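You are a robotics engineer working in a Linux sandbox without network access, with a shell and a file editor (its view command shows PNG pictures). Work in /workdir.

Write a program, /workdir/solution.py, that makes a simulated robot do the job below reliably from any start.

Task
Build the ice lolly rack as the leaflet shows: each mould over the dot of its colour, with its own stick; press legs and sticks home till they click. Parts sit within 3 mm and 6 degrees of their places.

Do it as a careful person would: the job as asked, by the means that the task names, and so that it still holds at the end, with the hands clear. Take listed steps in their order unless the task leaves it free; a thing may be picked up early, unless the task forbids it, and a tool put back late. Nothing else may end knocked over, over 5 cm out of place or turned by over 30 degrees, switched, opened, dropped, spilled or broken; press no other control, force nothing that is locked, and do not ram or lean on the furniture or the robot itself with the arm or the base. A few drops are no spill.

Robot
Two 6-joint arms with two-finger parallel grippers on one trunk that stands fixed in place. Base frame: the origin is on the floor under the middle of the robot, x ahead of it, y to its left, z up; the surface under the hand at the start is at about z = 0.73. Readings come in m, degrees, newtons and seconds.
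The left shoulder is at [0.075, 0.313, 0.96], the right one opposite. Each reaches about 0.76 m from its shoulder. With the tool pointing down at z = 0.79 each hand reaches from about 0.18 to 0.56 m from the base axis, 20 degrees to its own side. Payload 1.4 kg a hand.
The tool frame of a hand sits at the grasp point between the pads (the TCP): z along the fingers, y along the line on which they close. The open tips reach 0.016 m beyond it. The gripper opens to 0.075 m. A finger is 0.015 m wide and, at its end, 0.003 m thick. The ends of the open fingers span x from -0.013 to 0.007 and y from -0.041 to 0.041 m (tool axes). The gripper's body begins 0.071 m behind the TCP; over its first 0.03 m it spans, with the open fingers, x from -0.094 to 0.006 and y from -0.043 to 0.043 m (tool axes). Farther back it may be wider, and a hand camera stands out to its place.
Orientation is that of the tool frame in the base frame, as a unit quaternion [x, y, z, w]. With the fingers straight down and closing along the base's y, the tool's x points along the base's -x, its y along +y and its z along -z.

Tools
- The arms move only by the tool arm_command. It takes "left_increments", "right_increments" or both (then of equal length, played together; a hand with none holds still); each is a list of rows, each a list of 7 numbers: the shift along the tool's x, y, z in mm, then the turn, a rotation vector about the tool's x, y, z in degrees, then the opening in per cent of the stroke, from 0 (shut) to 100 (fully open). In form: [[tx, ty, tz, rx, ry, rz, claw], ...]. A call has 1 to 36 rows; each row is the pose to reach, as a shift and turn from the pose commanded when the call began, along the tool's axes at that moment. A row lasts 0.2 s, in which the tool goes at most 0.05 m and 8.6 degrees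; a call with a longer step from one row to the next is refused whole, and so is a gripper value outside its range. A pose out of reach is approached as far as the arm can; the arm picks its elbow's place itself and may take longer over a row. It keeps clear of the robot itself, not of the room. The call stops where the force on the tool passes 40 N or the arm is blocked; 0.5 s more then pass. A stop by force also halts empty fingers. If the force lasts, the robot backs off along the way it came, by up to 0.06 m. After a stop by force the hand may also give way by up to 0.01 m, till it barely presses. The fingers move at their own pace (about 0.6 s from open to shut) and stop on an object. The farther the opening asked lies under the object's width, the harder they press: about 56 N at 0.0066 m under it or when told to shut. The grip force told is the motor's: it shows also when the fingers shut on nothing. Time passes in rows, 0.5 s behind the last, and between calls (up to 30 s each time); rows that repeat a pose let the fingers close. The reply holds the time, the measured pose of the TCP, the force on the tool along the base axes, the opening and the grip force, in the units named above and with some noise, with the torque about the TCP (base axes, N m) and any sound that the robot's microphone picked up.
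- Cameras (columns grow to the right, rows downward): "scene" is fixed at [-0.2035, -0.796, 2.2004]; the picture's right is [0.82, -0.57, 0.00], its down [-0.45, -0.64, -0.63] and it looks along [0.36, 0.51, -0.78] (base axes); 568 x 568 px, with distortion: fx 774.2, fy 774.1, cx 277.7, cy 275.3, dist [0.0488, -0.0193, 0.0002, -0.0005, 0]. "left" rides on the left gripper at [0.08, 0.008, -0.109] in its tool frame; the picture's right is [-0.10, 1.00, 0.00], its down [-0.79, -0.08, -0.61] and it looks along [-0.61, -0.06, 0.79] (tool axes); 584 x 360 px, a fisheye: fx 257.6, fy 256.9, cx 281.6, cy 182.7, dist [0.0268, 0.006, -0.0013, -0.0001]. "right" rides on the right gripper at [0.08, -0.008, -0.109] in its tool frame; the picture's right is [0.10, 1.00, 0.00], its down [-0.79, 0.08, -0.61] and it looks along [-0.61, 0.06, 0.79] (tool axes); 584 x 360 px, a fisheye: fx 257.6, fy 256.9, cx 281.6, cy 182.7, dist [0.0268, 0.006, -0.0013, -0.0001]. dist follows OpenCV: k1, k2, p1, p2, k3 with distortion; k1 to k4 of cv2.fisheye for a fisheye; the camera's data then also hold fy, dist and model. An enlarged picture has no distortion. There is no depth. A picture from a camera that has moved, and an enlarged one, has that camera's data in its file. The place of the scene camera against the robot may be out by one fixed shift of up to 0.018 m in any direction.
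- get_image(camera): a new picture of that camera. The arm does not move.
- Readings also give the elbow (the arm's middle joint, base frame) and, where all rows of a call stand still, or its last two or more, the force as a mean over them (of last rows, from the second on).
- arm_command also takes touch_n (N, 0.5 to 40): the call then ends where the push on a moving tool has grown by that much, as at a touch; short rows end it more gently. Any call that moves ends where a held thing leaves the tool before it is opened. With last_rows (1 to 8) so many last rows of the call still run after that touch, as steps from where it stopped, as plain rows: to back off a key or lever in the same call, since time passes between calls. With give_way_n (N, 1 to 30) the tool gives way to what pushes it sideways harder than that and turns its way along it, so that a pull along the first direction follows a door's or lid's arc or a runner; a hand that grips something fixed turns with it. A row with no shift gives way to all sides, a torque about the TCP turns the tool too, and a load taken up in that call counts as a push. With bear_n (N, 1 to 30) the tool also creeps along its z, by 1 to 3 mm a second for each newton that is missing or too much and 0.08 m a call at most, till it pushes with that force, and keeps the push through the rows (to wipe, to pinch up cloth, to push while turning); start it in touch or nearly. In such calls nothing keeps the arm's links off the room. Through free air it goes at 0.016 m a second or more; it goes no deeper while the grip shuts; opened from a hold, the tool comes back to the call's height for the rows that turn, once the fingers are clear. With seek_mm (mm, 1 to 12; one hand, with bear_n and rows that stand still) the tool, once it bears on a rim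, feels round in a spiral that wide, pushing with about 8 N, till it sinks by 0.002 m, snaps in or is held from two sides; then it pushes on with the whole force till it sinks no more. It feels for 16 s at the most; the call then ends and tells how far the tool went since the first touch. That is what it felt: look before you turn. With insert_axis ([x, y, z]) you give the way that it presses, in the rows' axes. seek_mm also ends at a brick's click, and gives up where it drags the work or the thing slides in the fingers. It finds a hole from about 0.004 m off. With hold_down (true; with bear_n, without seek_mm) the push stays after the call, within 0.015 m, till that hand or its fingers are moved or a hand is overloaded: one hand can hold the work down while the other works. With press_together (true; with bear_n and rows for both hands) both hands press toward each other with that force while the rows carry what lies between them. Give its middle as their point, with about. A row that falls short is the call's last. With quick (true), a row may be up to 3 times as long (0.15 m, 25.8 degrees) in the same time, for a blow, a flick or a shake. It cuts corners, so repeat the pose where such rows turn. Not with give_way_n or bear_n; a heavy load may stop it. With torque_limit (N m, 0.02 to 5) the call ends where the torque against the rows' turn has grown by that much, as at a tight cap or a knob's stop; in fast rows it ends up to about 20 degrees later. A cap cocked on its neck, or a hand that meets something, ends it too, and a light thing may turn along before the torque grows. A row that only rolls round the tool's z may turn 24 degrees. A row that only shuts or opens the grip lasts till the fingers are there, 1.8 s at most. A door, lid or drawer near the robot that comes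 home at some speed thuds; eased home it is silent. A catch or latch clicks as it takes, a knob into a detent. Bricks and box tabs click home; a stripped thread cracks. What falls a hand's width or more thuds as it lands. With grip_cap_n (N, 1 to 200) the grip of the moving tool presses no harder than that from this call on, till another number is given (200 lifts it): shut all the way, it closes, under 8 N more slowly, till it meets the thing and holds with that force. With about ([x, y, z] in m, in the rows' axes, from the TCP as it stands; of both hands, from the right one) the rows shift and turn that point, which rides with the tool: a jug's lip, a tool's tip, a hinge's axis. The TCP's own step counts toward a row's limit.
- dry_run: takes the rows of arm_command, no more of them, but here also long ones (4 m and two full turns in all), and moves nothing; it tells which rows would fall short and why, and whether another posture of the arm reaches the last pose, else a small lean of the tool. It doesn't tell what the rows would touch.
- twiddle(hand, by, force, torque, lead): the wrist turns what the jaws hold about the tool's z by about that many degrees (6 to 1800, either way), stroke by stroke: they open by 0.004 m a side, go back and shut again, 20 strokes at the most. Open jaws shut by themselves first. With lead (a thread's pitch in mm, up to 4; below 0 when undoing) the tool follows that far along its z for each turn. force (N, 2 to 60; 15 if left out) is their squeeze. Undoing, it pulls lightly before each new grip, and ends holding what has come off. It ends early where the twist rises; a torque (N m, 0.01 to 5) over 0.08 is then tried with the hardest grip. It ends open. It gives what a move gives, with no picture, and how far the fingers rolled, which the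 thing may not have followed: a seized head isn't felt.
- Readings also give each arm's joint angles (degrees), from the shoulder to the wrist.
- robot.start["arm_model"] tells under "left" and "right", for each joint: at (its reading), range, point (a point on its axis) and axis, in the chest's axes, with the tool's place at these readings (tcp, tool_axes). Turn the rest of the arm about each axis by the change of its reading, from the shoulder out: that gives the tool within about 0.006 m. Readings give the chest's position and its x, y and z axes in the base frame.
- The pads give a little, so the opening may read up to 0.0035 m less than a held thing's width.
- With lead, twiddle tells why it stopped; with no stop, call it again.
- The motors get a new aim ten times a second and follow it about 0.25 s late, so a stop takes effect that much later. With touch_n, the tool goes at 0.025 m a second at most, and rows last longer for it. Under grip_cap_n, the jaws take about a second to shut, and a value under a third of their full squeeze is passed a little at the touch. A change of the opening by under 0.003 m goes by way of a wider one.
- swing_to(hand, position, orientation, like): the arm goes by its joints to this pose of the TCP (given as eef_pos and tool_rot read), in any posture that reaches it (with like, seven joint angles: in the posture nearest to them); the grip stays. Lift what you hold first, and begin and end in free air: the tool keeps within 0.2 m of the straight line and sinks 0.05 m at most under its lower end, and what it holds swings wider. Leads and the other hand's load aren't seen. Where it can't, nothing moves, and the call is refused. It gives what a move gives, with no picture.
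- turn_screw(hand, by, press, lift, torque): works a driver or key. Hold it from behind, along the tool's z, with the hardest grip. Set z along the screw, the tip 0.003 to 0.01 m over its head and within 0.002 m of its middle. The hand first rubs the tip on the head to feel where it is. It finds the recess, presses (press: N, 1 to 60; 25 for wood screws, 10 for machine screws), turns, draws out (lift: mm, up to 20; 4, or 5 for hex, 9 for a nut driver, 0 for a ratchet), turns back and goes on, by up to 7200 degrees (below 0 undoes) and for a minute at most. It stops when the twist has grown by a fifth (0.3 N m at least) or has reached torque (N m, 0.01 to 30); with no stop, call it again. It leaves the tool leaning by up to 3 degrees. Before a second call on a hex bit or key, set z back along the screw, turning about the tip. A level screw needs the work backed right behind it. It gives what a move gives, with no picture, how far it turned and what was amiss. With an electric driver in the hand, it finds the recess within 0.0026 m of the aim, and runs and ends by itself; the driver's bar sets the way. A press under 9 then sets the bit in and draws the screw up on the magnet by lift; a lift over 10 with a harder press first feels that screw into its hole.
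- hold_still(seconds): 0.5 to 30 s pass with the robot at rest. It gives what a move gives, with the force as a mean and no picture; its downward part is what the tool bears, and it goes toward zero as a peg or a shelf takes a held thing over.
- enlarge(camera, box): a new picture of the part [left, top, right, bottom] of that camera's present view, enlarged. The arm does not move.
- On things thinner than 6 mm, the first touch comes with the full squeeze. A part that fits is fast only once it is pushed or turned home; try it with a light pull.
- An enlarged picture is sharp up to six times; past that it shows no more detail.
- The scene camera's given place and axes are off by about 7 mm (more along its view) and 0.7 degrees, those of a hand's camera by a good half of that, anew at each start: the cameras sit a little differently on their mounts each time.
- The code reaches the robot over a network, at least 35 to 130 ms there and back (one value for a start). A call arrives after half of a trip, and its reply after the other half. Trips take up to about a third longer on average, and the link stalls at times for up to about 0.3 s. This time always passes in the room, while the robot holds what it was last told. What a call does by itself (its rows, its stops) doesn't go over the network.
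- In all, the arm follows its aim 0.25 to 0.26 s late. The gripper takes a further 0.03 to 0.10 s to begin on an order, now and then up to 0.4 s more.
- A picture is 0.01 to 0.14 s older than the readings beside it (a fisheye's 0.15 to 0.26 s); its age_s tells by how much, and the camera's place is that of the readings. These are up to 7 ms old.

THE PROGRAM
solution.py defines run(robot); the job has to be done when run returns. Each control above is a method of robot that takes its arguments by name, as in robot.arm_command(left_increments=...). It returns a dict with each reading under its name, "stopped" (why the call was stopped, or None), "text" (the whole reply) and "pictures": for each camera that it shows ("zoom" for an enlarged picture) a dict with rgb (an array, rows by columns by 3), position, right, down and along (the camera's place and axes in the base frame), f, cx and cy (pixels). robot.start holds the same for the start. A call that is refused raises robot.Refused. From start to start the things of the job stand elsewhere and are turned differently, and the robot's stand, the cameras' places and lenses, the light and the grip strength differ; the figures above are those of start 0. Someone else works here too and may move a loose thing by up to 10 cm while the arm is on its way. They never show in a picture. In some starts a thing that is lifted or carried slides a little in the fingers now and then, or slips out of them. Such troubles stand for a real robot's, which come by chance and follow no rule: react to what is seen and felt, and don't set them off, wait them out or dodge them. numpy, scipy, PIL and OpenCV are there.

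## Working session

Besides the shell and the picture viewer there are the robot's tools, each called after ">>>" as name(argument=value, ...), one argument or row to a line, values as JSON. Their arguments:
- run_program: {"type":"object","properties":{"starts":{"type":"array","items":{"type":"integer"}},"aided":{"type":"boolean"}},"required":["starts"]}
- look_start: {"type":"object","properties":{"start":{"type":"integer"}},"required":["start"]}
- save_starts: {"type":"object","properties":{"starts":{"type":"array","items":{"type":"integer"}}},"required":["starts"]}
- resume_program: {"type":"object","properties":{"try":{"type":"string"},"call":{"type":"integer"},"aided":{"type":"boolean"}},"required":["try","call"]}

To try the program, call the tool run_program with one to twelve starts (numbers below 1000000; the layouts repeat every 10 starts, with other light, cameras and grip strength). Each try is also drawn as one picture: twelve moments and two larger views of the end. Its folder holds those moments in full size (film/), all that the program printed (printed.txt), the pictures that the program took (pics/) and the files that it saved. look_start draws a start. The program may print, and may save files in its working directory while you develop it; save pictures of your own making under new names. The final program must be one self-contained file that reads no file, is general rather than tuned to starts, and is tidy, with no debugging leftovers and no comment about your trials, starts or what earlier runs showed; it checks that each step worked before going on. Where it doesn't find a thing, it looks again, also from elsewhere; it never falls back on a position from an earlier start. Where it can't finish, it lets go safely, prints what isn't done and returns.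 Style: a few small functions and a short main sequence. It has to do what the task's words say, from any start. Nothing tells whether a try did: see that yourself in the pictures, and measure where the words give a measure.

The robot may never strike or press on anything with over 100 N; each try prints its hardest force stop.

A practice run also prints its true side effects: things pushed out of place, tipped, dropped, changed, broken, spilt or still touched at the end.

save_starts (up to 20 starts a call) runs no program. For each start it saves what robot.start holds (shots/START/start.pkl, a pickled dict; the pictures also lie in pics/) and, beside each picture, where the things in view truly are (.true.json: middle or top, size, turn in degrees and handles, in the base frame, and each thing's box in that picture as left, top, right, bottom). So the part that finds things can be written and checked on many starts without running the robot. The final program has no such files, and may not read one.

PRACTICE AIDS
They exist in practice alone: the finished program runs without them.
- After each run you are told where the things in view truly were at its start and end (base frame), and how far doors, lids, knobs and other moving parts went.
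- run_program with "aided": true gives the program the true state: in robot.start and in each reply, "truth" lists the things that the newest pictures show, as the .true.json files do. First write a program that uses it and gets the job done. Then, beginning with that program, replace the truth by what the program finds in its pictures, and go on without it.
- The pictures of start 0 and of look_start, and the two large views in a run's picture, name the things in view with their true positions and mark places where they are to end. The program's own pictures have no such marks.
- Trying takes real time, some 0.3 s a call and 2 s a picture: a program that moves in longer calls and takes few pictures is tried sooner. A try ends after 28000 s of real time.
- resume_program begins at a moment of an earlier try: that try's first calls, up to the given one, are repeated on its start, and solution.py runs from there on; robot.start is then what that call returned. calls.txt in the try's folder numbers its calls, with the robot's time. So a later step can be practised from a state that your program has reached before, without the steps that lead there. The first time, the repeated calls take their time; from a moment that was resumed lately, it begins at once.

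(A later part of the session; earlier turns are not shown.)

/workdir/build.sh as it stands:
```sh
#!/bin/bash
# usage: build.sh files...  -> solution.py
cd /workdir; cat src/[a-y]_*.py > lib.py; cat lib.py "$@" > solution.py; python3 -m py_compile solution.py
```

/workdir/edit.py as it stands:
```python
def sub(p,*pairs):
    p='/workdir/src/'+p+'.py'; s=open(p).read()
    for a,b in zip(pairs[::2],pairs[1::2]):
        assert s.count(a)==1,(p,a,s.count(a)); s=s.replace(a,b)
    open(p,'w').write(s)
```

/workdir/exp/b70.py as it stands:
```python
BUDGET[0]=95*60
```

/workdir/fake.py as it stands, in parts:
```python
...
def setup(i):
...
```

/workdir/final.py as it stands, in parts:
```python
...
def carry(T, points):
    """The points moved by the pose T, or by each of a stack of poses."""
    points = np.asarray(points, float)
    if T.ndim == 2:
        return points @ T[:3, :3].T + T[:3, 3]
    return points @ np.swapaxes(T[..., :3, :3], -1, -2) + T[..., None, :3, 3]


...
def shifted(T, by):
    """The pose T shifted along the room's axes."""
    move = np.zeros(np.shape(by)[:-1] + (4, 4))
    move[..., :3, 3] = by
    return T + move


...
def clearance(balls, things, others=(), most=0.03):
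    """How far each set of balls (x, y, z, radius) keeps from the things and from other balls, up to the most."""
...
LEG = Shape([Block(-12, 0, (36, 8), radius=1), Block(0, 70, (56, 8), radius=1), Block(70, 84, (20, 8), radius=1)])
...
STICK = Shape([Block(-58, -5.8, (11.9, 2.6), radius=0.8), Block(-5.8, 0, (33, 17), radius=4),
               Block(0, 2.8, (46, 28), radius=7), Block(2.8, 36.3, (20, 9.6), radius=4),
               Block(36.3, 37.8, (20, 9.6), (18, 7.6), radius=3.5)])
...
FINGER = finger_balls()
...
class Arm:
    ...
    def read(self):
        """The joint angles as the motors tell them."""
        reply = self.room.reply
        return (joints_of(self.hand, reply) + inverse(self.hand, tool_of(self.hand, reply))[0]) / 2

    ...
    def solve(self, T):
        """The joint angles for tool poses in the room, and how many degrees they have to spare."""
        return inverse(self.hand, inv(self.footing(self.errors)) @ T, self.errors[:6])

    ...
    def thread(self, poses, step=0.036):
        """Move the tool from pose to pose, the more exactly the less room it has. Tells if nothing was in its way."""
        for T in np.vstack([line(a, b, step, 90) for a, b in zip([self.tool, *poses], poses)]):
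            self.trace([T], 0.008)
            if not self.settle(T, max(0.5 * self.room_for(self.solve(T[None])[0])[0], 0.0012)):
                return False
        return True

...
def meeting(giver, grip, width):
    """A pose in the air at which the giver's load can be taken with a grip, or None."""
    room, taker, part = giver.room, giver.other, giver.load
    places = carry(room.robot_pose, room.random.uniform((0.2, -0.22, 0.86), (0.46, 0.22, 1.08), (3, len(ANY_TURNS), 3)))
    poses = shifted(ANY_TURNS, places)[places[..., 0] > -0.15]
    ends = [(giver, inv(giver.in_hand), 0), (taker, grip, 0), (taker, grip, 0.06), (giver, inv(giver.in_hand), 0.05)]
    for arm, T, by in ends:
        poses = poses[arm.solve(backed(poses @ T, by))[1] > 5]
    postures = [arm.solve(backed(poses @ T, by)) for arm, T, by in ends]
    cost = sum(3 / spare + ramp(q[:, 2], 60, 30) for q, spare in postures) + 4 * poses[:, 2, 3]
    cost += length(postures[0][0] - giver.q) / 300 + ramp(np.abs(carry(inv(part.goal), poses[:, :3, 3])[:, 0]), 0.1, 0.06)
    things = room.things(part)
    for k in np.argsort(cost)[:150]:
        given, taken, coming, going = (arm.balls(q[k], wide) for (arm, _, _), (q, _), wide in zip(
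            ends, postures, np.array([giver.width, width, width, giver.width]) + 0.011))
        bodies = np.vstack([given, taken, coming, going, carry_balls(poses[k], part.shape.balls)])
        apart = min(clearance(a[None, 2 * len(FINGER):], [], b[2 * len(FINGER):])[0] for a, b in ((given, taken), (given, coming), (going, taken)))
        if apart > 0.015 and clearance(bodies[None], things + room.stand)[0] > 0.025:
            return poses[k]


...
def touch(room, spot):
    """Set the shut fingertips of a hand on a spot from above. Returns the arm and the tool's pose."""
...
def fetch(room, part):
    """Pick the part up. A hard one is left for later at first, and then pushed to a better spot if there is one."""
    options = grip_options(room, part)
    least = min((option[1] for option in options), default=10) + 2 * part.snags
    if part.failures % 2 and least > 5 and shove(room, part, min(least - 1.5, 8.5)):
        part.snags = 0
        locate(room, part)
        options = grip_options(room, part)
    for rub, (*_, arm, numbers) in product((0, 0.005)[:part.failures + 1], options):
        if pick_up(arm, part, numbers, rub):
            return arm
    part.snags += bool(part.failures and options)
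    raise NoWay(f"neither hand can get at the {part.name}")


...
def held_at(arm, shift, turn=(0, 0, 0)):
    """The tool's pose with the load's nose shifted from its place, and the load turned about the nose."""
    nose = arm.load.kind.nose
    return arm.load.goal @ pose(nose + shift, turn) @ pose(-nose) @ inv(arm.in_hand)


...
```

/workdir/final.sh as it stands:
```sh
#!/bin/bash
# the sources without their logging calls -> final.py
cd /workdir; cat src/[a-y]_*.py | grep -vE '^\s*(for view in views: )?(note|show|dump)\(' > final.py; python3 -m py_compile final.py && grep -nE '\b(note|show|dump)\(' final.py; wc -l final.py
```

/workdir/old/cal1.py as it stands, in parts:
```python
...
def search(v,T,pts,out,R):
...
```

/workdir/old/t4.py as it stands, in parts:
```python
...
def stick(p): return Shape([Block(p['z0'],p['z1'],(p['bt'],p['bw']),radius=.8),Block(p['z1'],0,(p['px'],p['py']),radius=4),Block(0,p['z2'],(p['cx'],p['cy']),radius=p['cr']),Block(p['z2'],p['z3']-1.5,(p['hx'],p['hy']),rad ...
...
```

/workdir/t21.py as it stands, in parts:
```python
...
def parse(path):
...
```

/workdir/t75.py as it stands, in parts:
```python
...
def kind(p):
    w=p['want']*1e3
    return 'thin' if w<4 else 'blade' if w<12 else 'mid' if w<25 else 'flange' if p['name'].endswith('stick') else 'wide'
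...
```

```bash
cd /workdir && cat src/g_room.py src/h_find.py src/j_parts.py | grep -vE '^\s*(for view in views: )?(note|show|dump)\('
```

```text
# ---------------------------------------------------------------- the workplace

class Room:
    """The robot, its arms and the parts, all in the frame that the rack's base has at the start."""

    def __init__(self, robot):
        self.robot, self.reply, self.random = robot, robot.start, np.random.default_rng(0)
        self.robot_pose, self.fixed, self.parts, self.snaps, self.pops = pose(), [], [], 0, 0
        self.arms = [Arm(self, hand) for hand in SIDE]
        self.place_stand()

    def place_stand(self):
        """Place the robot's stand by where the hands truly are when they read as pointing down before it."""
        read = [inverse(arm.hand, pose((0.35, 0.28 * SIDE[arm.hand], 0.9)) @ POINTING_DOWN)[0] for arm in self.arms]
        left, right = (arm.tool_at(q + arm.slack(q, arm.errors))[:3, 3] for arm, q in zip(self.arms, read))
        x, y, _ = left - right
        self.stand = [(pose((left + right) / 2, (0, 0, np.degrees(np.arctan2(-x, y)))) @ pose((-0.35, 0, -0.9)), STAND)]

    def call(self, name, **arguments):
        try:
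            reply = getattr(self.robot, name)(**arguments)
        except self.robot.Refused as refusal:
            raise Trouble(f"{name} was refused: {refusal}") from refusal
        self.reply = {**self.reply, **reply}
        heard = " ".join(line for line in reply["text"].splitlines() if line.startswith("heard"))
        self.snaps, self.pops = self.snaps + heard.count("snap"), self.pops + heard.count("pop")
        return self.reply

    @property
    def missing_clicks(self):
        """How many of the parts in place have not clicked, or have popped out again."""
        return sum(part.done and part.kind.clicks for part in self.parts) - self.snaps + self.pops

    def things(self, *but):
        """Everything that stands in the room or is held, as (pose, shape)."""
        for arm in self.arms:
            if arm.load:
                arm.load.pose = arm.tool @ arm.in_hand
        return self.fixed + [(part.pose, part.shape) for part in self.parts if part.pose is not None and part not in but]

    def move_rack(self, change):
        """Shift the base and all that sits on it, keeping it level."""
        base = change @ self.parts[0].pose
        for part in self.parts:
            if part.done:
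                part.pose = pose(base[:3, 3], (0, 0, turn_of(base)[2])) @ part.seat

    def move_board(self, change):
        """Shift the board with its woodwork and the loose parts on it."""
        self.fixed = [(change @ T, shape) for T, shape in self.fixed[:len(GROUND + WOODWORK)]] + PALE_THINGS
        for part in self.parts:
            if not part.done and part.pose is not None and abs(part.pose[1, 3]) < 0.43:
                part.pose = change @ part.pose


def base_in(view, low, high, degrees):
    """The pose of the base in a picture, how much of its outline shows there, and how sure the pose is."""
    starts = guesses(BASE, "white", [view], spin(2, np.arange(-degrees, degrees + 1, 3)), low, high, 8)
    starts = [T @ pose((0, y, 0)) for y in (0, 0.03, -0.03) for T in starts]
    return best_fit(BASE, "white", starts, [view], [25, 25, 25, 6, 6, 6], reaches=(0.008, 0.016))


def find_base(room):
    """Put the room's frame on the base, looking from several places if need be."""
    room.fixed = [(pose(), Shape([box((0, 1000), (-1000, 1000), (600, 860))]))]
    for x, y in ((0.33, 0.0), (0.3, 0.15), (0.38, 0.07)):
        for arm in room.arms:
            with contextlib.suppress(Trouble):
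                arm.other.park()
                arm.travel(arm.solve(pose((x, y * SIDE[arm.hand], 1.02)) @ spin(1, -20) @ POINTING_DOWN)[0])
                T, score, *_ = base_in(arm.look(), (0.25, -0.3, 0.75), (0.65, 0.3, 0.75), 45)
                if score > 0.7:
                    room.robot_pose = inv(pose((*T[:2, 3], 0.758), (0, 0, turn_of(T)[2])))
                    room.fixed = GROUND + WOODWORK + PALE_THINGS + UNSEEN_PARTS
                    room.place_stand()
                    return
    raise Trouble("the rack's base is not to be seen")


def sight_base(arm, wider):
    """Look at the base from where the hand is, and add that to the arm's calibration."""
    view = arm.look(BASE.corners + wider * np.sign(BASE.corners))
    match = best_fit(BASE, "white", [pose()], [view], [25, 25, 25, 6, 6, 6], reaches=(0.008, 0.016))
    if match.score < 0.9:
        match = better(match, base_in(view, (-0.06, -0.06, -0.009), (0.06, 0.06, -0.009), 12))
    if match.score > 0.75:
        doubt = match.doubt + np.diag([0, 0, 0.2, 0.05, 0.05, 0.05]) ** 2
        arm.sightings.append((arm.geared, inv(match.pose) @ view.T, np.linalg.cholesky(inv(doubt)).T))
        arm.calibrate()
        arm.white = np.median(sample(view.smooth, view.pixels(carry(match.pose, ring((75, 255), 8, 0)[0]))[None])[0], 0)


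def calibrate_arm(arm, count=11):
    """Look at the base from postures that differ as much as can be."""
    arm.other.park()
    tried = []
    while len(arm.sightings) < count:
        known = len(arm.sightings) > 2
        q, _ = arm.lookouts(np.zeros(3), (0.24, 0.36), 0.06 if known else 0.09, 0.6 if known else 0.9)
        if not len(q) or len(tried) > 2 * count:
            raise Trouble(f"the {arm.hand} camera does not get enough good pictures of the base")
        tried.append(q[cdist(q, tried).min(1).argmax() if known else length(q - arm.q).argmin() if not tried
                       else np.abs(cdist(q, tried).min(1) - 50).argmin()])
        with contextlib.suppress(Trouble):
            arm.travel(tried[-1], 0.06)
            sight_base(arm, 0.015 if known else 0.04)


def survey(arm):
    """Pictures from above of the arm's half of the table."""
    arm.other.park()
    arm.set_opening(0.004)
    views = []
    for k, y in enumerate((0.03, 0.22, 0.4) if arm.hand == "left" else (-0.05, -0.23, -0.41, -0.59)):
        for x in (-0.11, 0.05, 0.2)[::(-1) ** k]:
            middle = np.array([x, y, BOARD_Z / 1000])
            q, eyes = arm.lookouts(middle, (0.28, 0.34), 0.04, 0.45)
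            if len(q):
                with contextlib.suppress(Trouble):
                    arm.travel(q[np.argmin(length(q - arm.q) / 600 + length(unit(eyes - middle) - Z))], 0.04)
                    views.append(arm.look())
    return views


def dot_colours(views):
    """The colours of the dots on the base, from its +y end on."""
    dots = np.array([[[(DOT_X + dx, y + dy, 0) for dx in (-2, 0, 2) for dy in (-2, 0, 2)] for y in HOLE_Y]]) / 1000
    votes = np.array([evidence(colour, showing(views, np.zeros(3), 0.45), dots)[0].mean(1) for colour in COLOURS])
    return [list(COLOURS)[k] for k in linear_sum_assignment(-votes.T)[1]]


# ---------------------------------------------------------------- finding the parts

def attitudes(tilts, rolls, step):
    return np.array([spin(2, yaw) @ spin(0, tilt) @ spin(2, roll) for tilt in tilts
                     for roll in (rolls if tilt % 180 else [0]) for yaw in range(0, 360 if tilt % 180 else 180, step)])


LYING_FLAT = attitudes([0], [0], 3)
ANY_WAY_UP = attitudes((0, 18, 65, 85, 104, 122, 180), (0, 45, 90, 135), 15)
TABLE_LOW, TABLE_HIGH = np.array([-0.21, -0.74, -0.022]), np.array([0.32, 0.475, 0.04])


def showing(views, point, within=0.6):
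    """The pictures that have a point in them, nearest first."""
    views = [view for view in views if (np.abs(view.pixels(point) / view.size - 0.5) < 0.55).all()
             and length(point - view.T[:3, 3]) < within]
    return sorted(views, key=lambda view: length(point - view.T[:3, 3]))


def recognise(room, part, views, low=TABLE_LOW, high=TABLE_HIGH):
    """The best match for a part that rests on something inside a box."""
    shape, things, best = part.shape, room.things(part), Match(None, 0.0)
    pale = [] if part.look in COLOURS else PALE_THINGS
    alike = [(other.pose, other.shape) for other in room.parts
             if other is not part and other.pose is not None and (pale or other.look == part.look)]
    blotted = [view.without(alike + pale).without(things[len(GROUND):], part.look) for view in views]
    for spot in [None] if shape.rim else hot_spots(part.look, blotted, low, high, 6):
        if shape.rim:
            starts = guesses(shape, part.look, blotted, LYING_FLAT, (*low[:2], -0.017), (*high[:2], -0.003), 6, things, 0.007)
        else:
            corners = (*spot[:2] - 0.03, low[2]), (*spot[:2] + 0.03, high[2])
            starts = guesses(shape, part.look, showing(blotted, spot), ANY_WAY_UP, *corners, 9, things)
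        for T in starts:
            match = fit(shape, part.look, T, showing(views, carry(T, shape.middle))[:7], [10, 10, 10, 12, 12, 12], 0.008, things)
            hover, mistakable = (clearance(carry_balls(match.pose[None], shape.balls), near)[0] for near in (things, pale))
            best = better(best, match._replace(score=match.score * ramp(abs(hover), 0.02, 0.006) * ramp(mistakable, -0.02, 0.02)))
        if best.score > 0.62:
            break
    return best


def refit(room, part, views, spread):
    """The best match near the pose that the part is thought to have. A leg may be the other way up."""
    match = fit(part.shape, part.look, part.pose, views, [spread] * 6, 0.006, room.things(part))
    if part.shape is LEG:
        flipped = fit(LEG, part.look, match.pose @ pose((0, 0, 0.07), (180, 0, 0)), views, [spread] * 6, 0.006, room.things(part))
        return flipped if flipped.score > match.score + 0.05 else match
    return match


def find_parts(room, views, high=TABLE_HIGH):
    """Find in pictures of the whole table each loose part that is not where it was."""
    loose = sorted((part for part in room.parts if not part.done), key=lambda part: (part.look not in COLOURS, -part.shape.radius))
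    for part in loose:
        if part.pose is not None and refit(room, part, showing(views, carry(part.pose, part.shape.middle))[:7], 4).score < 0.45:
            part.pose, part.score = None, 0.0
    for least in (0.45, 0.25):
        for part in loose:
            if part.score < 0.65:
                T, part.score, *_ = recognise(room, part, views, high=high)
                part.pose = T if part.score > least else None


def widened(points, by):
    return points + by * unit(points - points.mean(0))


def close_views(arm, points, but=None, margin=0.02, steepness=0.5, taken=()):
    """Enlarged pictures of some points, one by one, from directions that differ from each other and from those taken."""
    middle, things, other = (points.min(0) + points.max(0)) / 2, arm.room.things(but), arm.other.balls()
    size = length(points - middle).max()
    lookouts = arm.lookouts(middle, (0.15 + 0.6 * size, 0.27 + 0.6 * size), margin, steepness, max(0.6 - 3 * size, 0))
    q, eyes = (column[:200] for column in lookouts)
    sights, marks = unit(eyes - middle), points[thinned(points, size / 3)] + 0.003 * Z
    cost = np.array([4 * (hidden(things, eye, marks, 0) | shaded(other, eye, marks)).mean() for eye in eyes])
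    cost += 3 * (sights[:, 2] - 0.72) ** 2 + 3 * length(eyes - middle) + 0.4 * ramp(q[:, 2], 50, 30)
    used = [unit(view.T[:3, 3] - middle) for view in taken]
    for _ in range(8 if len(q) else 0):
        k = np.argmin(cost + length(q - arm.q) / 300 + sum(2 * (sights @ sight) ** 4 for sight in used))
        cost[k] += 3
        with contextlib.suppress(Trouble):
            arm.travel(q[k])
            used.append(sights[k])
            yield arm.look(widened(points, 0.015))


def nearer_arm(room, point):
    """The arm on the side of a point, with the other one out of its way and its fingers out of its sight."""
    arm = room.arms[int(carry(inv(room.robot_pose), point)[1] < 0)]
    arm.other.park()
    if arm.opening > 0.03:
        arm.set_opening(0.02)
    return arm


def inspect(room, part):
    """Look at a part from close by, and round there if it isn't where it was. Tells if it was found."""
    shape, middle = part.shape, carry(part.pose, part.shape.middle)
    arm = nearer_arm(room, middle)
    views = list(islice(close_views(arm, shape.points(part.pose), part), 2))
    match = refit(room, part, views, 7)
    for reach, enough in ((0.02, 0.75), (0.13, 0.66)):
        if match.score < enough and views:
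            if reach > 0.1:
                views += islice(close_views(arm, middle + 0.11 * np.c_[OCTAGON, np.zeros(8)], part), 3)
            low, high = np.maximum(middle - reach, TABLE_LOW), middle + (reach, reach, 0.03)
            match = better(match, recognise(room, part, views, low, high))
    part.pose, part.score = match[:2] if match.score > (0.5 if part.look in COLOURS else 0.66) else (None, 0.0)
    return part.pose is not None


def locate(room, part):
    """Make sure where a loose part is, looking over the whole table if need be."""
    if part.pose is None or not inspect(room, part):
        find_parts(room, survey(room.arms[0]) + survey(room.arms[1]), TABLE_HIGH + 0.07 * Z)
        if part.pose is None or not inspect(room, part):
            part.failures += 2
            raise Trouble(f"the {part.name} is not to be seen")


def find_rack(arm):
    """Look for the rack round the place where it was."""
    room, base = arm.room, arm.room.parts[0]
    views = list(islice(close_views(arm, BASE.points(base.pose, 0.08), base, steepness=0.7), 3))
    middle, reach, best = carry(base.pose, BASE.middle), (0.11, 0.11, 0), Match(None, 0.0)
    turns = spin(2, turn_of(base.pose)[2] + np.arange(-45, 46, 3))
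    for T in [base.pose] + guesses(BASE, "white", views, turns, middle - reach, middle + reach, 12) if views else []:
        on_it = [(T @ part.seat, part.shape) for part in room.parts[1:] if part.done]
        best = better(best, fit(BASE, "white", T, views, [20, 20, 1, 0.2, 0.2, 6], 0.012, on_it))
    if best.score > 0.5:
        room.move_rack(best.pose @ inv(base.pose))


def find_board(room):
    """See if the board has been dragged, going by the rack that stands on it."""
    arm, before = min(room.arms, key=lambda arm: bool(arm.load)), room.parts[0].pose
    arm.other.park()
    find_rack(arm)
    change = room.parts[0].pose @ inv(before)
    change, corners = shifted(change, -change[2, 3] * Z), WOODWORK[0][1].corners
    if length(carry(change, corners) - corners).max() > 0.006:
        room.move_board(change)


def sight_seat(room, onto, views):
    """Measure where a part of the rack is, and shift the pictures so that they agree on it. Tells if it is there."""
    starts = [onto.pose @ pose((x, y, -room.parts[0].pose[2, 3])) for x, y in [(0, 0), *(0.009 * OCTAGON)]]
    spread = [4, 4, 1, 0.05, 0.05, 0.5 if onto.shape.rim else 0.05]
    match = best_fit(onto.shape, onto.look, starts, views, spread, room.things(onto), (0.006,), 0.6)
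    if match.score > 0.4:
        room.move_rack(match.pose @ inv(onto.pose))
        for view, shift in zip(views, match.shifts):
            view.centre = view.centre + shift
    return match.score > 0.4


# ---------------------------------------------------------------- the kinds of parts

class Kind:
    """A shape, the ways to grip it, and how it goes into its place (lengths given in mm).

    entry is how far it goes down in all, and drop how much of that it may slide by itself. nose is the height in the
    shape that counts for the fit, and span how far that reaches along y. A part with a thin end is lowered straight
    to the height lead. A blunt one is set down a little aside of its place and with a tilt (degrees about x and y).
    """

    def __init__(self, name, shape, look, entry=0, drop=0, nose=0, span=0, lead=0, aside=(0, 0), tilt=(0, 0), clicks=False):
        self.name, self.shape, self.look, self.tilt, self.clicks = name, shape, look, np.array(tilt), clicks
        self.entry, self.drop, self.span, self.lead = np.array([entry, drop, span, lead]) / 1000
        self.nose, self.aside = nose / 1000 * Z, np.array(aside) / 1000

    def grips(self):
        return Grips(self.shape, np.random.default_rng(0))


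class Part:
    """A part, its seat in the base's frame, and the part that it goes onto."""

    def __init__(self, kind, onto=None, y=0, z=0, colour=None):
        self.kind, self.shape, self.look = kind, kind.shape, colour or kind.look
        self.name = f"{colour} {kind.name}" if colour else kind.name
        self.onto, self.seat = onto, pose((0, y / 1000, z / 1000))
        self.pose, self.score, self.failures, self.snags, self.tried = None, 0.0, 0, 0, []
        self.done = self.clicked = self.seen_home = False

    @property
    def goal(self):
        return self.onto.goal @ inv(self.onto.seat) @ self.seat if self.onto else self.pose

    @property
    def surroundings(self):
        """Points of the part that this one goes onto, near its place."""
        own, under = self.shape.points(self.goal), self.onto.shape.points(self.onto.pose)
        return under[(cdist(under[:, :2], own[:, :2]).min(1) < 0.03) & (under[:, 2] > under[:, 2].max() - 0.02)]


def leaflet_steps(colours):
    """The parts for each step of the leaflet, given the colours of the dots."""
    base = Part(Kind("base", BASE, "white"))
    base.pose, base.score, base.done, base.seen_home = pose(), 1.0, True, True
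    pan = Kind("pan", PAN, "grey", entry=11, span=115, aside=(3.5, 3.5), tilt=(1, 5))
    leg = Kind("leg", LEG, "grey", entry=10, nose=-12, aside=(3.5, 3), tilt=(8, 5), clicks=True)
    plate = Part(Kind("plate", PLATE, "white", entry=14, drop=2, nose=-6, span=SLOT_Y, aside=(4, 0), tilt=(0, -6.5)), base, 0, 78)
    mould = Kind("mould", MOULD, None, entry=65, drop=5, lead=14)
    stick = Kind("stick", STICK, None, entry=58, nose=-6, lead=30, clicks=True)
    moulds = [Part(mould, plate, y, 78.5, colour) for y, colour in zip(HOLE_Y, colours)]
    sticks = [Part(stick, onto, y, 93.5, onto.look) for y, onto in zip(HOLE_Y, moulds)]
    return [[base], [Part(pan, base, 0, -11)], [Part(leg, base, y, 2) for y in (SLOT_Y, -SLOT_Y)], [plate], moulds, sticks]
```

```bash
cd /workdir && cat src/l_place.py | grep -vE '^\s*(for view in views: )?(note|show|dump)\('; head -30 src/a_geom.py
```

```text
# ---------------------------------------------------------------- putting a part in its place

CORNERS = np.array([(1, 1), (-1, -1), (1, -1), (-1, 1)])


def held_at(arm, shift, turn=(0, 0, 0)):
    """The tool's pose with the load's nose shifted from its place, and the load turned about the nose."""
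    nose = arm.load.kind.nose
    return arm.load.goal @ pose(nose + shift, turn) @ pose(-nose) @ inv(arm.in_hand)


def offset(arm, y=0.0):
    """How far the load's nose, or a point beside it, is from its place."""
    point = arm.load.kind.nose + y * Y
    return carry(inv(arm.load.goal) @ arm.tool @ arm.in_hand, point) - point


def height(arm):
    """How far the higher end of the load is above its place."""
    return max(offset(arm, side * arm.load.kind.span)[2] for side in (1, -1))


def push(arm, T, force, rows):
    arm.push(T, carry(arm.in_hand, arm.load.kind.nose), arm.load.goal[:3, :3] @ force, rows)


def raised(arm, level):
    """The tool's pose with the load lifted straight up till its nose is at least that far above its place."""
    return shifted(arm.tool, max(level - offset(arm)[2], 0) * Z)


def leaning(kind, corner):
    """The shift and the turn with which a part starts toward a corner of its seat."""
    return np.r_[-kind.aside * corner, 0], np.r_[kind.tilt * corner[::-1] * (-1, 1), 0]


def easy_corners(arm):
    """The corners of the seat, those first toward which the arm tilts the load most easily."""
    kind, poses = arm.load.kind, []
    for corner in CORNERS:
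        aside, turn = leaning(kind, corner)
        poses += [held_at(arm, aside + level * Z, turn) for level in (kind.entry, kind.entry + 0.008)]
    return CORNERS[np.argsort(pose_costs(arm, np.array(poses), arm.width, arm.room.things(arm.load)).reshape(4, 2).sum(1))]


def line_up(arm):
    """Hold the load over its place and measure both. Tells if the load is about where it was thought to be."""
    room, part, before = arm.room, arm.load, arm.in_hand
    q, spare = arm.solve(held_at(arm, (part.kind.entry + 0.022) * Z))
    if clearance(arm.balls(q)[None], [], arm.other.balls(), 0.04)[0] < 0.035:
        arm.other.park()
    arm.travel(q)
    views = watch(arm, 0.0012, part.surroundings)
    if not sight_seat(room, part.onto, views):
        views += islice(close_views(arm.other, part.surroundings, part.onto, 0.04, 0.4, views), 2)
        if not sight_seat(room, part.onto, views):
            find_rack(arm.other)
            raise Trouble(f"the {part.onto.name} is no longer where it was")
    arm.in_hand = inv(arm.tool) @ held_match(arm, views).pose
    if held_costs(arm)[0] > 13:
        raise Trouble(f"the {part.name} has slid in the fingers")
    return length(part.shape.points(arm.in_hand) - part.shape.points(before)).max() < 0.015


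def lower_in(arm):
    """Let the load's thin end down into its seat. Tells if nothing was in the way."""
    kind = arm.load.kind
    above = held_at(arm, (kind.entry + 0.007) * Z)
    arm.trace([raised(arm, kind.entry + 0.007), above], 0.006)
    arm.settle(above, 0.0012)
    arm.trace([held_at(arm, (kind.entry - 0.014) * Z)], 0.004)
    if height(arm) > kind.entry - 0.005:
        return False
    arm.trace([held_at(arm, kind.lead * Z)], 0.007)
    return height(arm) < kind.lead + 0.012


def feel_in(arm, corner, tap):
    """Set the tilted load down beside its place, draw it across till it sinks, and right it. Tells if it is in."""
    kind = arm.load.kind
    aside, turn = leaning(kind, corner)
    over = held_at(arm, aside + tap + (kind.entry + 0.005) * Z, turn)
    arm.trace([raised(arm, kind.entry + 0.005), over], 0.006)
    arm.settle(over, 0.0006)
    arm.trace([shifted(over, -0.008 * Z)], 0.0025)
    across = [share * aside for share in (1, 0, -0.6, -1.2, -1.8)]
    along = [y * Y for y in (0.0025, 0.005, 0, -0.0025, -0.005) if kind.span]
    for aim in tap + np.array(across + along):
        for _ in range(3):
            now, before = offset(arm), height(arm)
            push(arm, held_at(arm, aim + (now[2] - 0.0015) * Z, turn), 250 * (aim - now) * LEVEL - 2.2 * Z, 3)
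            if not 0.6 * kind.entry < height(arm) < before - 0.001:
                break
        if height(arm) < 0.6 * kind.entry:
            break
    push(arm, held_at(arm, offset(arm) - 0.0015 * Z), -2.2 * Z, 6)
    return height(arm) < 0.6 * kind.entry


def press_home(arm, force, most, aim=np.zeros(3)):
    """Push the load straight down, the harder the more it sticks, till it is down or has clicked there."""
    room, part = arm.room, arm.load
    while force < most and length(offset(arm) * LEVEL) < 0.008 and height(arm) > (-0.005 if part.kind.clicks else 0.0025):
        before, snaps, clicked = height(arm), room.snaps, part.clicked
        push(arm, held_at(arm, aim + max(offset(arm)[2] - 0.007, -0.001) * Z), -force * Z, 4)
        part.clicked |= part.kind.clicks and (room.missing_clicks <= 0 or room.snaps > snaps and height(arm) < 0.003)
        if clicked or part.clicked and room.missing_clicks <= 0:
            break
        force += 1.6 * (before - height(arm) < 0.003)


def press_stick(arm):
    """Press the stick into its mould. While its plug stands on the mould's rim, set it down again a little elsewhere."""
    press_home(arm, 1, 10)
    for aim in np.c_[np.vstack([(0, 0), CORNERS * (0.0022, 0.0016)]), np.zeros(5)]:
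        if arm.load.clicked or height(arm) < 0.0045:
            break
        push(arm, arm.tool, -0.5 * Z, 5)
        over = held_at(arm, aim + (offset(arm)[2] + 0.002) * Z)
        arm.trace([shifted(arm.tool, 0.002 * Z), over], 0.003)
        arm.settle(over, 0.001)
        press_home(arm, 2.6, 10, aim)


def put_in(arm):
    """Bring the load into its place and let go of it there."""
    room, part, kind = arm.room, arm.load, arm.load.kind
    arm.in_hand, part.clicked = arm.in_hand @ HALF_TURNS[held_costs(arm).argmin()], False
    for attempt in range(4):
        if not line_up(arm):
            continue
        if kind.lead:
            part.done = lower_in(arm)
            if part.done and kind.clicks:
                press_stick(arm)
        else:
            missing, corner = room.missing_clicks, easy_corners(arm)[attempt % 2]
            part.done = any(feel_in(arm, corner, tap * Y) or kind.clicks and room.missing_clicks < missing for tap in (0, 0.0012, -0.0012))
            part.clicked = kind.clicks and room.missing_clicks <= missing
            if part.done and not part.clicked:
                press_home(arm, 3, 10 if kind.clicks else 7)
                part.done = part.clicked or height(arm) < (0.003 if kind.clicks else 0.005)
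        if kind.clicks or not kind.lead:
            push(arm, arm.tool, -1.0 * Z, 5)
        if part.done:
            return let_go(arm)
        arm.trace([raised(arm, kind.entry + 0.02)], 0.006)
    raise Trouble(f"the {part.name} does not go into its place")


# ---------------------------------------------------------------- checking and pressing what is in the rack

def placed_match(room, part, views):
    """The best match for a part in its place, or on the way into it."""
    shifts = [level * Z for level in np.arange(0, part.kind.entry / 2 + 0.007, 0.006)]
    starts = [part.goal @ pose(shift) for shift in shifts + [(x, y, 0.006) for x, y in 0.005 * CORNERS]]
    return best_fit(part.shape, part.look, starts, views, [3] * 6, room.things(part), (0.005,), 0.72)


def rise(part, T):
    """How far a part at the pose T stands out of its seat; infinite if it is not in the seat at all."""
    moves = part.shape.points(T) - min((part.shape.points(part.goal @ turn) for turn in HALF_TURNS),
                                       key=lambda points: length(points - part.shape.points(T)).max())
    inside = length(moves * LEVEL).max() < 0.012 and np.abs(moves[:, 2]).max() < part.kind.entry - 0.003
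    return np.abs(moves[:, 2].mean()) + 0.3 * np.ptp(moves[:, 2]) if inside else np.inf


def seen_rise(room, part, views):
    """How far the pictures show the part to stand out of its seat, going by the rack in them or by the arms alone."""
    sight_seat(room, part.onto.onto if part.shape is STICK else part.onto, views)
    match = placed_match(room, part, views)
    return min(rise(part, shifted(match.pose, z * Z)) for z in (0, room.parts[0].pose[2, 3])) if match.score > 0.4 else np.inf


def placed_views(room, part, count):
    """Pictures from close by of a part's place."""
    points = np.vstack([part.shape.points(part.goal), part.surroundings])
    return list(islice(close_views(nearer_arm(room, part.goal[:3, 3]), points, part), count))


LIGHT = [-3 * Z, -6 * Z]
FIRM = [-4 * Z, -7 * Z, -10 * Z, -13 * Z]
ROCKING = [-4 * Z, -8 * Z, 1.5 * Y - 6 * Z, -1.5 * Y - 6 * Z]
STIRRING = [(x, y, -down) for x, y in 1.1 * CORNERS for down in (2.5, 9)]


def press_on(room, part, forces):
    """Press on the top of a part in the rack with the fingertips, with one force after the other, till it clicks."""
    top = part.shape.corners[:, 2].max() * Z + (0.019 * X if part.shape is MOULD else 0)
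    seen, snaps = placed_match(room, part, placed_views(room, part, 2)), room.snaps
    spot, goal = carry(seen.pose if seen.score > 0.45 else part.goal, top), carry(part.goal, top)
    arm, T = touch(room, spot)
    for force in forces:
        for _ in range(5):
            tip = carry(arm.tool, FINGERTIP)
            if room.snaps > snaps and (part.shape is LEG or room.missing_clicks <= 0) or length((tip - spot) * LEVEL) > 0.012:
                break
            arm.push(shifted(T, (goal - spot) * LEVEL + (max(tip[2] - 0.004, goal[2]) - spot[2]) * Z), FINGERTIP, np.array(force), 4)
            if carry(arm.tool, FINGERTIP)[2] > tip[2] - 0.003:
                break
    arm.push(arm.tool, FINGERTIP, -0.5 * Z, 4)
    arm.thread([shifted(arm.tool, 0.04 * Z)])


def secure(room):
    """Press on legs and sticks till no click is missing. After any pop the legs come first, since they pop out easily."""
    legs, sticks = ([part for part in room.parts if part.done and part.shape is shape] for shape in (LEG, STICK))
    unsure = [part for part in sticks if not part.clicked]
    rounds = [(unsure, FIRM), (legs, ROCKING), (unsure, STIRRING), (sticks, FIRM), (legs, ROCKING), (sticks, STIRRING)]
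    harder, pops_before = ((part, forces) for parts, forces in rounds for part in parts), dict.fromkeys(legs, -1)
    for _ in range(10 + 8 * len(sticks)):
        due = [(leg, LIGHT) for leg in sorted(legs, key=pops_before.get) if pops_before[leg] < room.pops]
        part, forces = next(chain(due, harder), (None, None))
        if part is None or room.missing_clicks <= 0:
            break
        pops_before[part] = room.pops
        with going_on(room):
            press_on(room, part, forces)
    for part in sticks:
        part.clicked = room.missing_clicks <= 0


def leeway(part):
    """How far a part may seem to stand out. Whether a stick is quite home is told better by its click than by pictures."""
    return 0.009 if part.shape is STICK and part.clicked else 0.003


def confirm(room, part):
    """See that a part sits in its place; press it down if it stands out."""
    points, most = widened(np.vstack([part.shape.points(part.goal), part.surroundings]), 0.015), leeway(part)
    out = seen_rise(room, part, [arm.look(points) for arm in room.arms if arm.sees(points)])
    for attempt in range(3):
        if out < most:
            break
        if attempt == 1 and out < np.inf and part.shape is not PAN:
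            press_on(room, part, FIRM if part.shape is STICK else LIGHT)
        elif attempt == 1:
            find_rack(nearer_arm(room, part.goal[:3, 3]))
        out = seen_rise(room, part, placed_views(room, part, 3))
    part.seen_home = out < most
    if not part.seen_home:
        part.done = part.shape is STICK and (part.clicked or out < np.inf)
        raise Trouble(f"the {part.name} does not sit in its place")
import contextlib
import copy
import functools
from itertools import chain, islice, product
from typing import NamedTuple

import cv2
import numpy as np
from scipy import ndimage
from scipy.linalg import block_diag
from scipy.optimize import least_squares, linear_sum_assignment
from scipy.spatial.distance import cdist
from scipy.spatial.transform import Rotation
from scipy.special import softmax

# ---------------------------------------------------------------- poses

X, Y, Z = np.eye(3)
LEVEL = X + Y


def length(v):
    return np.linalg.norm(v, axis=-1)


def unit(v):
    return v / np.maximum(length(v), 1e-12)[..., None]


def pose(shift=(0, 0, 0), turn=(0, 0, 0)):
```

```bash
cd /workdir && cat > lint.py <<'EOF'
import ast,sys,re
src=open('final.py').read(); tree=ast.parse(src)
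loads=[n.id for n in ast.walk(tree) if isinstance(n,ast.Name) and isinstance(n.ctx,ast.Load)]+[n.attr for n in ast.walk(tree) if isinstance(n,ast.Attribute)]
for f in ast.walk(tree):
    if isinstance(f,(ast.FunctionDef,ast.ClassDef)) and f.name not in loads and not f.name.startswith('__'): print('unused def',f.name)
    if isinstance(f,ast.FunctionDef):
        st={n.id for n in ast.walk(f) if isinstance(n,ast.Name) and isinstance(n.ctx,ast.Store)}|{a.arg for a in f.args.args}
        ld={n.id for n in ast.walk(f) if isinstance(n,ast.Name) and isinstance(n.ctx,ast.Load)}
        for v in st-ld-{'_','self'}: print('unused',f.name,v)
for n in tree.body:
    if isinstance(n,ast.Assign):
        for t in ast.walk(n):
            if isinstance(t,ast.Name) and isinstance(t.ctx,ast.Store) and t.id not in loads: print('unused global',t.id)
    if isinstance(n,(ast.Import,ast.ImportFrom)):
        for a in n.names:
            if (a.asname or a.name) not in loads: print('unused import',a.name)
for k,l in enumerate(src.splitlines()):
    if len(l)>145: print('long',k+1,len(l))
print([l for l in src.splitlines() if re.search(r'open\(|pickle|truth|\btrial|layout|debug',l)])
EOF
./final.sh; python3 lint.py; grep -n "spare" src/l_place.py; grep -n "^ *#" final.py | cut -c1-170; cat src/d_model.py | head -90
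```

```text
2208 final.py
unused line_up spare
unused def run
long 1484 147
[]
51:    q, spare = arm.solve(held_at(arm, (part.kind.entry + 0.022) * Z))
16:# ---------------------------------------------------------------- poses
96:# ---------------------------------------------------------------- the arms
179:# ---------------------------------------------------------------- pictures
269:# The least saturation of each colour, and its lowest and highest hue at the saturations 0.3, 0.52, 0.7 and 1.
275:# ---------------------------------------------------------------- shapes (sizes in mm, frames in m)
437:# ---------------------------------------------------------------- the parts, the furniture and the robot's body
443:# The room's frame lies in the middle of the rack base's top face, with x across it and the dots on the side of -x.
520:# ---------------------------------------------------------------- fitting shapes to pictures
679:# ---------------------------------------------------------------- one arm, placed in the room by its own camera
694:# An arm's errors: six joint offsets, six joints' give under weight, the shoulder's pose and the camera's pose.
709:    # ---- where the arm is
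798:    # ---- moves
939:    # ---- looking
981:# ---------------------------------------------------------------- the workplace
1112:# ---------------------------------------------------------------- finding the parts
1268:# ---------------------------------------------------------------- grips
1489:# ---------------------------------------------------------------- the kinds of parts
1544:# ---------------------------------------------------------------- taking hold and letting go
1846:# ---------------------------------------------------------------- putting a part in its place
1996:# ---------------------------------------------------------------- checking and pressing what is in the rack
2091:# ---------------------------------------------------------------- the job


# ---------------------------------------------------------------- the parts, the furniture and the robot's body

HOLE_Y = [100, 60, 20, -20, -60, -100]
DOT_X, SLOT_Y = -37.9, 137
BOARD_Z, TABLE_Z = -17, -28

# The room's frame lies in the middle of the rack base's top face, with x across it and the dots on the side of -x.
BASE = Shape([Block(-17, 0, (91.7, 303.6), radius=12.5)],
             rims=[ring((91.7, 303.6), 12.5, 0)],
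             holes=[ring((58.4, 242.3), 7.7, 0)] + [ring((37, 9.1), 1, 0, (0, y)) for y in (SLOT_Y, -SLOT_Y)]
             + [ring((9.6, 9.6), 4.8, 0.5, (DOT_X, y)) for y in HOLE_Y])
PLATE = Shape([Block(-6, 0, (56, 298), radius=8.5)],
              rims=[ring((56, 298), 8.5, 0)],
              holes=[ring((40.7, 25.1), 5, 0, (0, y)) for y in HOLE_Y]
              + [ring((21.3, 9.7), 1, 0, (0, y)) for y in (SLOT_Y, -SLOT_Y)])
PAN = Shape([Block(0, 23, (56, 240), radius=7)], rims=[ring((56, 240), 7, 23)])
LEG = Shape([Block(-12, 0, (36, 8), radius=1), Block(0, 70, (56, 8), radius=1), Block(70, 84, (20, 8), radius=1)])
MOULD = Shape([Block(-65, -63, (32, 16), (34, 18), radius=6), Block(-63, 0, (34, 18), (40, 23.6), radius=6.5),
               Block(0, 2.4, (48, 30), radius=7), Block(2.4, 15, (39.8, 23.9), radius=6)])
STICK = Shape([Block(-58, -5.8, (11.9, 2.6), radius=0.8), Block(-5.8, 0, (33, 17), radius=4),
               Block(0, 2.8, (46, 28), radius=7), Block(2.8, 36.3, (20, 9.6), radius=4),
               Block(36.3, 37.8, (20, 9.6), (18, 7.6), radius=3.5)])


def wooden_rack(x, side):
    posts = [box(x, sorted(side * np.array(y)), (BOARD_Z, 48)) for y in ((164, 170), (421, 427))]
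    rails = [box(edge, sorted((side * 164, side * 427)), (39, 48)) for edge in ((x[0], x[0] + 8), (x[1] - 8, x[1]))]
    return posts + rails


GROUND = [(pose(), Shape([box((-230, 900), (-790, 900), (-80, TABLE_Z)), box((-190, 152), (-432, 432), (-40, BOARD_Z))]))]
WOODWORK = [(pose(), Shape(wooden_rack((77, 123), -1) + wooden_rack((74, 126), 1)
                           + [Block(BOARD_Z, -3, (62, 9), at=(-80, y + side)) for y in (255, 335) for side in (9.5, -9.5)]
                           + [Block(BOARD_Z, -3, (12, 28), at=(x, y)) for y in (255, 335) for x in (-105, -55)]
                           + [Block(BOARD_Z, -5, (70, 10), at=(-125, y)) for y in (120, -120)]))]
BASKETS = Shape([Block(TABLE_Z, 31, (360, 226), (386, 250), 14, (12, 602)), box((-150, 190), (510, 700), (31, 50)),
                 box((380, 700), (-350, 350), (TABLE_Z, 70)), box((200, 380), (-210, 210), (TABLE_Z, 30))])
LEAFLET = (pose((0.16, 0, TABLE_Z / 1000), (0, 30, 0)), Shape([box((0, 15), (-212, 212), (0, 315))]))
PALE_THINGS = [(pose(), BASKETS), LEAFLET]
UNSEEN_PARTS = [(pose(), Shape([box((-200, 350), (-700, 600), (TABLE_Z, 85))]))]
STAND = Shape([box((-200, 160), (-425, 425), (785, 870)), box((-60, 60), (-60, 60), (870, 1700))])


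def row_of_balls(a, b, radius):
    count = int(length(np.subtract(a, b)) / (1.5 * radius) + 1.8)
    return np.c_[np.linspace(a, b, count), np.full(count, radius)] / 1000


def finger_balls():
    """The finger on the side of +y, with the grip shut."""
    rows = []
    for z in (14.4, 11.5, 8, 4, -1, -7, -14, -22, -31, -41, -52):
        r = np.interp(z, (-50, -10, 16), (12.5, 4.5, 1.5))
        back = np.interp(z, (-50, -38, -22, 16), (-97, -56, -37, -3))
        rows.append(row_of_balls((7 - r, r, z), (back + r, r, z), r))
    return np.vstack(rows)


FINGER = finger_balls()
PALM = np.vstack([row_of_balls((-3, y, -75), (-89, y, -75), 14) for y in (-33, -11, 11, 33)]
                 + [row_of_balls((-44, 0, -100), (-44, 0, -190), 32), row_of_balls((-84, 0, -97), (-84, 0, -97), 20)])
CAMERA = {hand: np.vstack([row_of_balls((-10, 0, -124), (70, 7 * side, -124), 8), [(*TCP_TO_CAMERA + 0.009 * side * Y, 0.018)]])
          for hand, side in SIDE.items()}
LINK_BALLS = {1: row_of_balls((0, 0, 110), (0, 0, 264), 50), 2: row_of_balls((0, 0, 55), (245, 0, 60), 48),
              4: row_of_balls((-10, 0, 0), (80, 0, 0), 37)}


def carry_balls(T, balls):
    centres = carry(T, balls[..., :3])
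    return np.concatenate([centres, np.broadcast_to(balls[..., 3:], centres.shape[:-1] + (1,))], -1)


def finger_pair(opening):
    """The balls of both fingers for an opening, or for each of several."""
    finger = FINGER + np.asarray(opening)[..., None, None] * (0, 0.5, 0, 0)
    return np.concatenate([finger, finger * (1, -1, 1, 1)], -2)


def hand_balls(T, opening):
    """The balls of either gripper alone."""
    return np.concatenate([carry_balls(T, finger_pair(opening)), carry_balls(T, np.vstack([PALM, *CAMERA.values()]))], -2)
```

```bash
cd /workdir && sed -n 1484p final.py && cat > e1.py <<'EOF'
from edit import sub
sub('k_moves', "if part.failures % 2 and least > 5", "if part.failures % 3 and least > 5")
sub('l_place', "q, spare = arm.solve(held_at(arm, (part.kind.entry + 0.022) * Z))", "q = arm.solve(held_at(arm, (part.kind.entry + 0.022) * Z))[0]")
sub('i_plan', "apart = min(clearance(a[None, 2 * len(FINGER):], [], b[2 * len(FINGER):])[0] for a, b in ((given, taken), (given, coming), (going, taken)))",
 "apart = min(clearance(a[None, 2 * len(FINGER):], [], b[2 * len(FINGER):])[0]\n                    for a, b in ((given, taken), (given, coming), (going, taken)))")
s=open('src/a_geom.py').read()
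if not s.startswith('"""'):
    open('src/a_geom.py','w').write('''"""Build the ice lolly rack: pan, legs, plate, each mould over the dot of its colour, and each mould's stick.

The hands' cameras are calibrated on the rack's base, and the parts are found by fitting their shapes to the pictures.
Each part is picked up, passed from hand to hand where that gives a better grip, and put in by sight and by feel.
Pictures and the sound of the clicks tell whether it sits; a step that fails is tried again.
"""
'''+s)
EOF
PYTHONPATH=. python3 e1.py; grep -n "spare" src/l_place.py; ./final.sh && python3 lint.py && cp final.py solution.py && cp -r src old/src_032 && cp final.py old/final_032.py && head -12 solution.py && tail -14 solution.py && python3 -c "import solution" && df -h /workdir | tail -1
```

```text
        apart = min(clearance(a[None, 2 * len(FINGER):], [], b[2 * len(FINGER):])[0] for a, b in ((given, taken), (given, coming), (going, taken)))
2215 final.py
unused def run
[]
"""Build the ice lolly rack: pan, legs, plate, each mould over the dot of its colour, and each mould's stick.

The hands' cameras are calibrated on the rack's base, and the parts are found by fitting their shapes to the pictures.
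Each part is picked up, passed from hand to hand where that gives a better grip, and put in by sight and by feel.
Pictures and the sound of the clicks tell whether it sits; a step that fails is tried again.
"""
import contextlib
import copy
import functools
from itertools import chain, islice, product
from typing import NamedTuple



def run(robot):
    room = Room(robot)
    with going_on(room):
        steps = take_stock(room)
        build(room, steps)
        if room.missing_clicks > 0 or not all(part.done for part in room.parts):
            build(room, steps)
    get_clear(room, keep=False)
    for arm in room.arms:
        with going_on(room):
            arm.park()
    report(room)
/dev/vda        252G  8.2G   73G  11% /
```

```bash
cd /workdir && ./build.sh exp/devlog.py exp/b70.py && cp final.py solution.py && tail -32 fake.py && export OMP_NUM_THREADS=1 && (timeout 400 python3 fake.py 1 > o1.txt 2>&1 & timeout 400 python3 fake.py 7 > o2.txt 2>&1; wait); grep -E "TROUBLE|Error|Traceback|All parts|Not in" o1.txt o2.txt | cut -c1-200 | head -30; tail -3 o1.txt o2.txt | cut -c1-200
```

```text
lib.fit=lambda shape,look,T,views,*a,**k:Match(T,.95,np.eye(6)*1e-2 if len(views)>1 else np.eye(6)*9)
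lib.guesses=lambda *a,**k:[]
lib.outline=None
def push(self,T,point,force,rows):
    if force[2]<-.9 and self.load: T=held_at(self,np.zeros(3))
    self.follow(np.linspace(self.q,self.solve(T)[0],rows+1)[1:])
Arm.push=push
_grasp=lib.grasp
def grasp(arm,part,grip,width,*a):
    _so=arm.set_opening
    def so(o,**k):
        if o<width-.001 or o==0: R.robot.stop[arm.hand]=width-.001; R.robot.held[arm.hand]=True
        _so(o,**k)
    arm.set_opening=so
    try: return _grasp(arm,part,grip,width,*a)
    finally: del arm.set_opening
lib.grasp=grasp
def setup(i):
    global R
    import dev2
    room=dev2.state('024_start7%d'%i,'surveyed'); room.robot.start=room.reply
    for p in room.parts:
        p.snags=0
        if p.pose is None: print('   not found',p.name)
    room.robot=Fake(room.robot.start,room); room.robot.held={}; room.reply=room.robot.reply(); R=room
    return room
if __name__=='__main__':
  for i in map(int,sys.argv[1:]):
    room=setup(i); print('LAYOUT',i); T0=time.time()
    try: build(room,room.steps)
    except Exception: traceback.print_exc(file=sys.stdout)
    print('END',i,[p.name for p in room.parts if not p.done],'calls',room.robot.n,'pics',room.robot.pics,'t',round(room.robot.t),'cpu',round(time.time()-T0),flush=True)
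o1.txt:#335 t508 c58 TROUBLE neither hand can get at the blue mould
o1.txt:#500 t765 c97 TROUBLE neither hand can get at the orange stick
tail: option used in invalid context -- 3
```

```bash
cd /workdir && grep -h END o1.txt o2.txt; cat > t99.py <<'EOF'
import fake
from fake import *
room=fake.setup(2)
for p in room.parts:
    p.done=True; p.pose=p.goal
for p in room.parts:
    if p.shape in (LEG,STICK):
        t=time.time()
        try:
            arm,T=touch(room,carry(p.goal,p.shape.corners[:,2].max()*Z)); arm.thread([shifted(arm.tool,0.04*Z)]); print(p.name,arm.hand,T[:3,2].round(2),round(time.time()-t,1))
        except Trouble as e: print(p.name,'TROUBLE',e)
EOF
OMP_NUM_THREADS=1 python3 t99.py 2>&1 | tail -12; cmp final.py solution.py
```

```text
END 1 [] calls 841 pics 141 t 1330 cpu 154
END 7 [] calls 772 pics 132 t 1165 cpu 125
leg left [ 0.02 -0.04 -1.  ] 0.5
leg right [ 0.08  0.01 -1.  ] 0.5
red stick left [ 0.14 -0.13 -0.98] 0.4
orange stick left [ 0.14 -0.13 -0.98] 0.4
yellow stick right [ 0.16  0.14 -0.98] 0.4
green stick right [ 0.16  0.14 -0.98] 0.4
blue stick right [ 0.12  0.03 -0.99] 0.3
purple stick right [ 0.12  0.03 -0.99] 0.4
```

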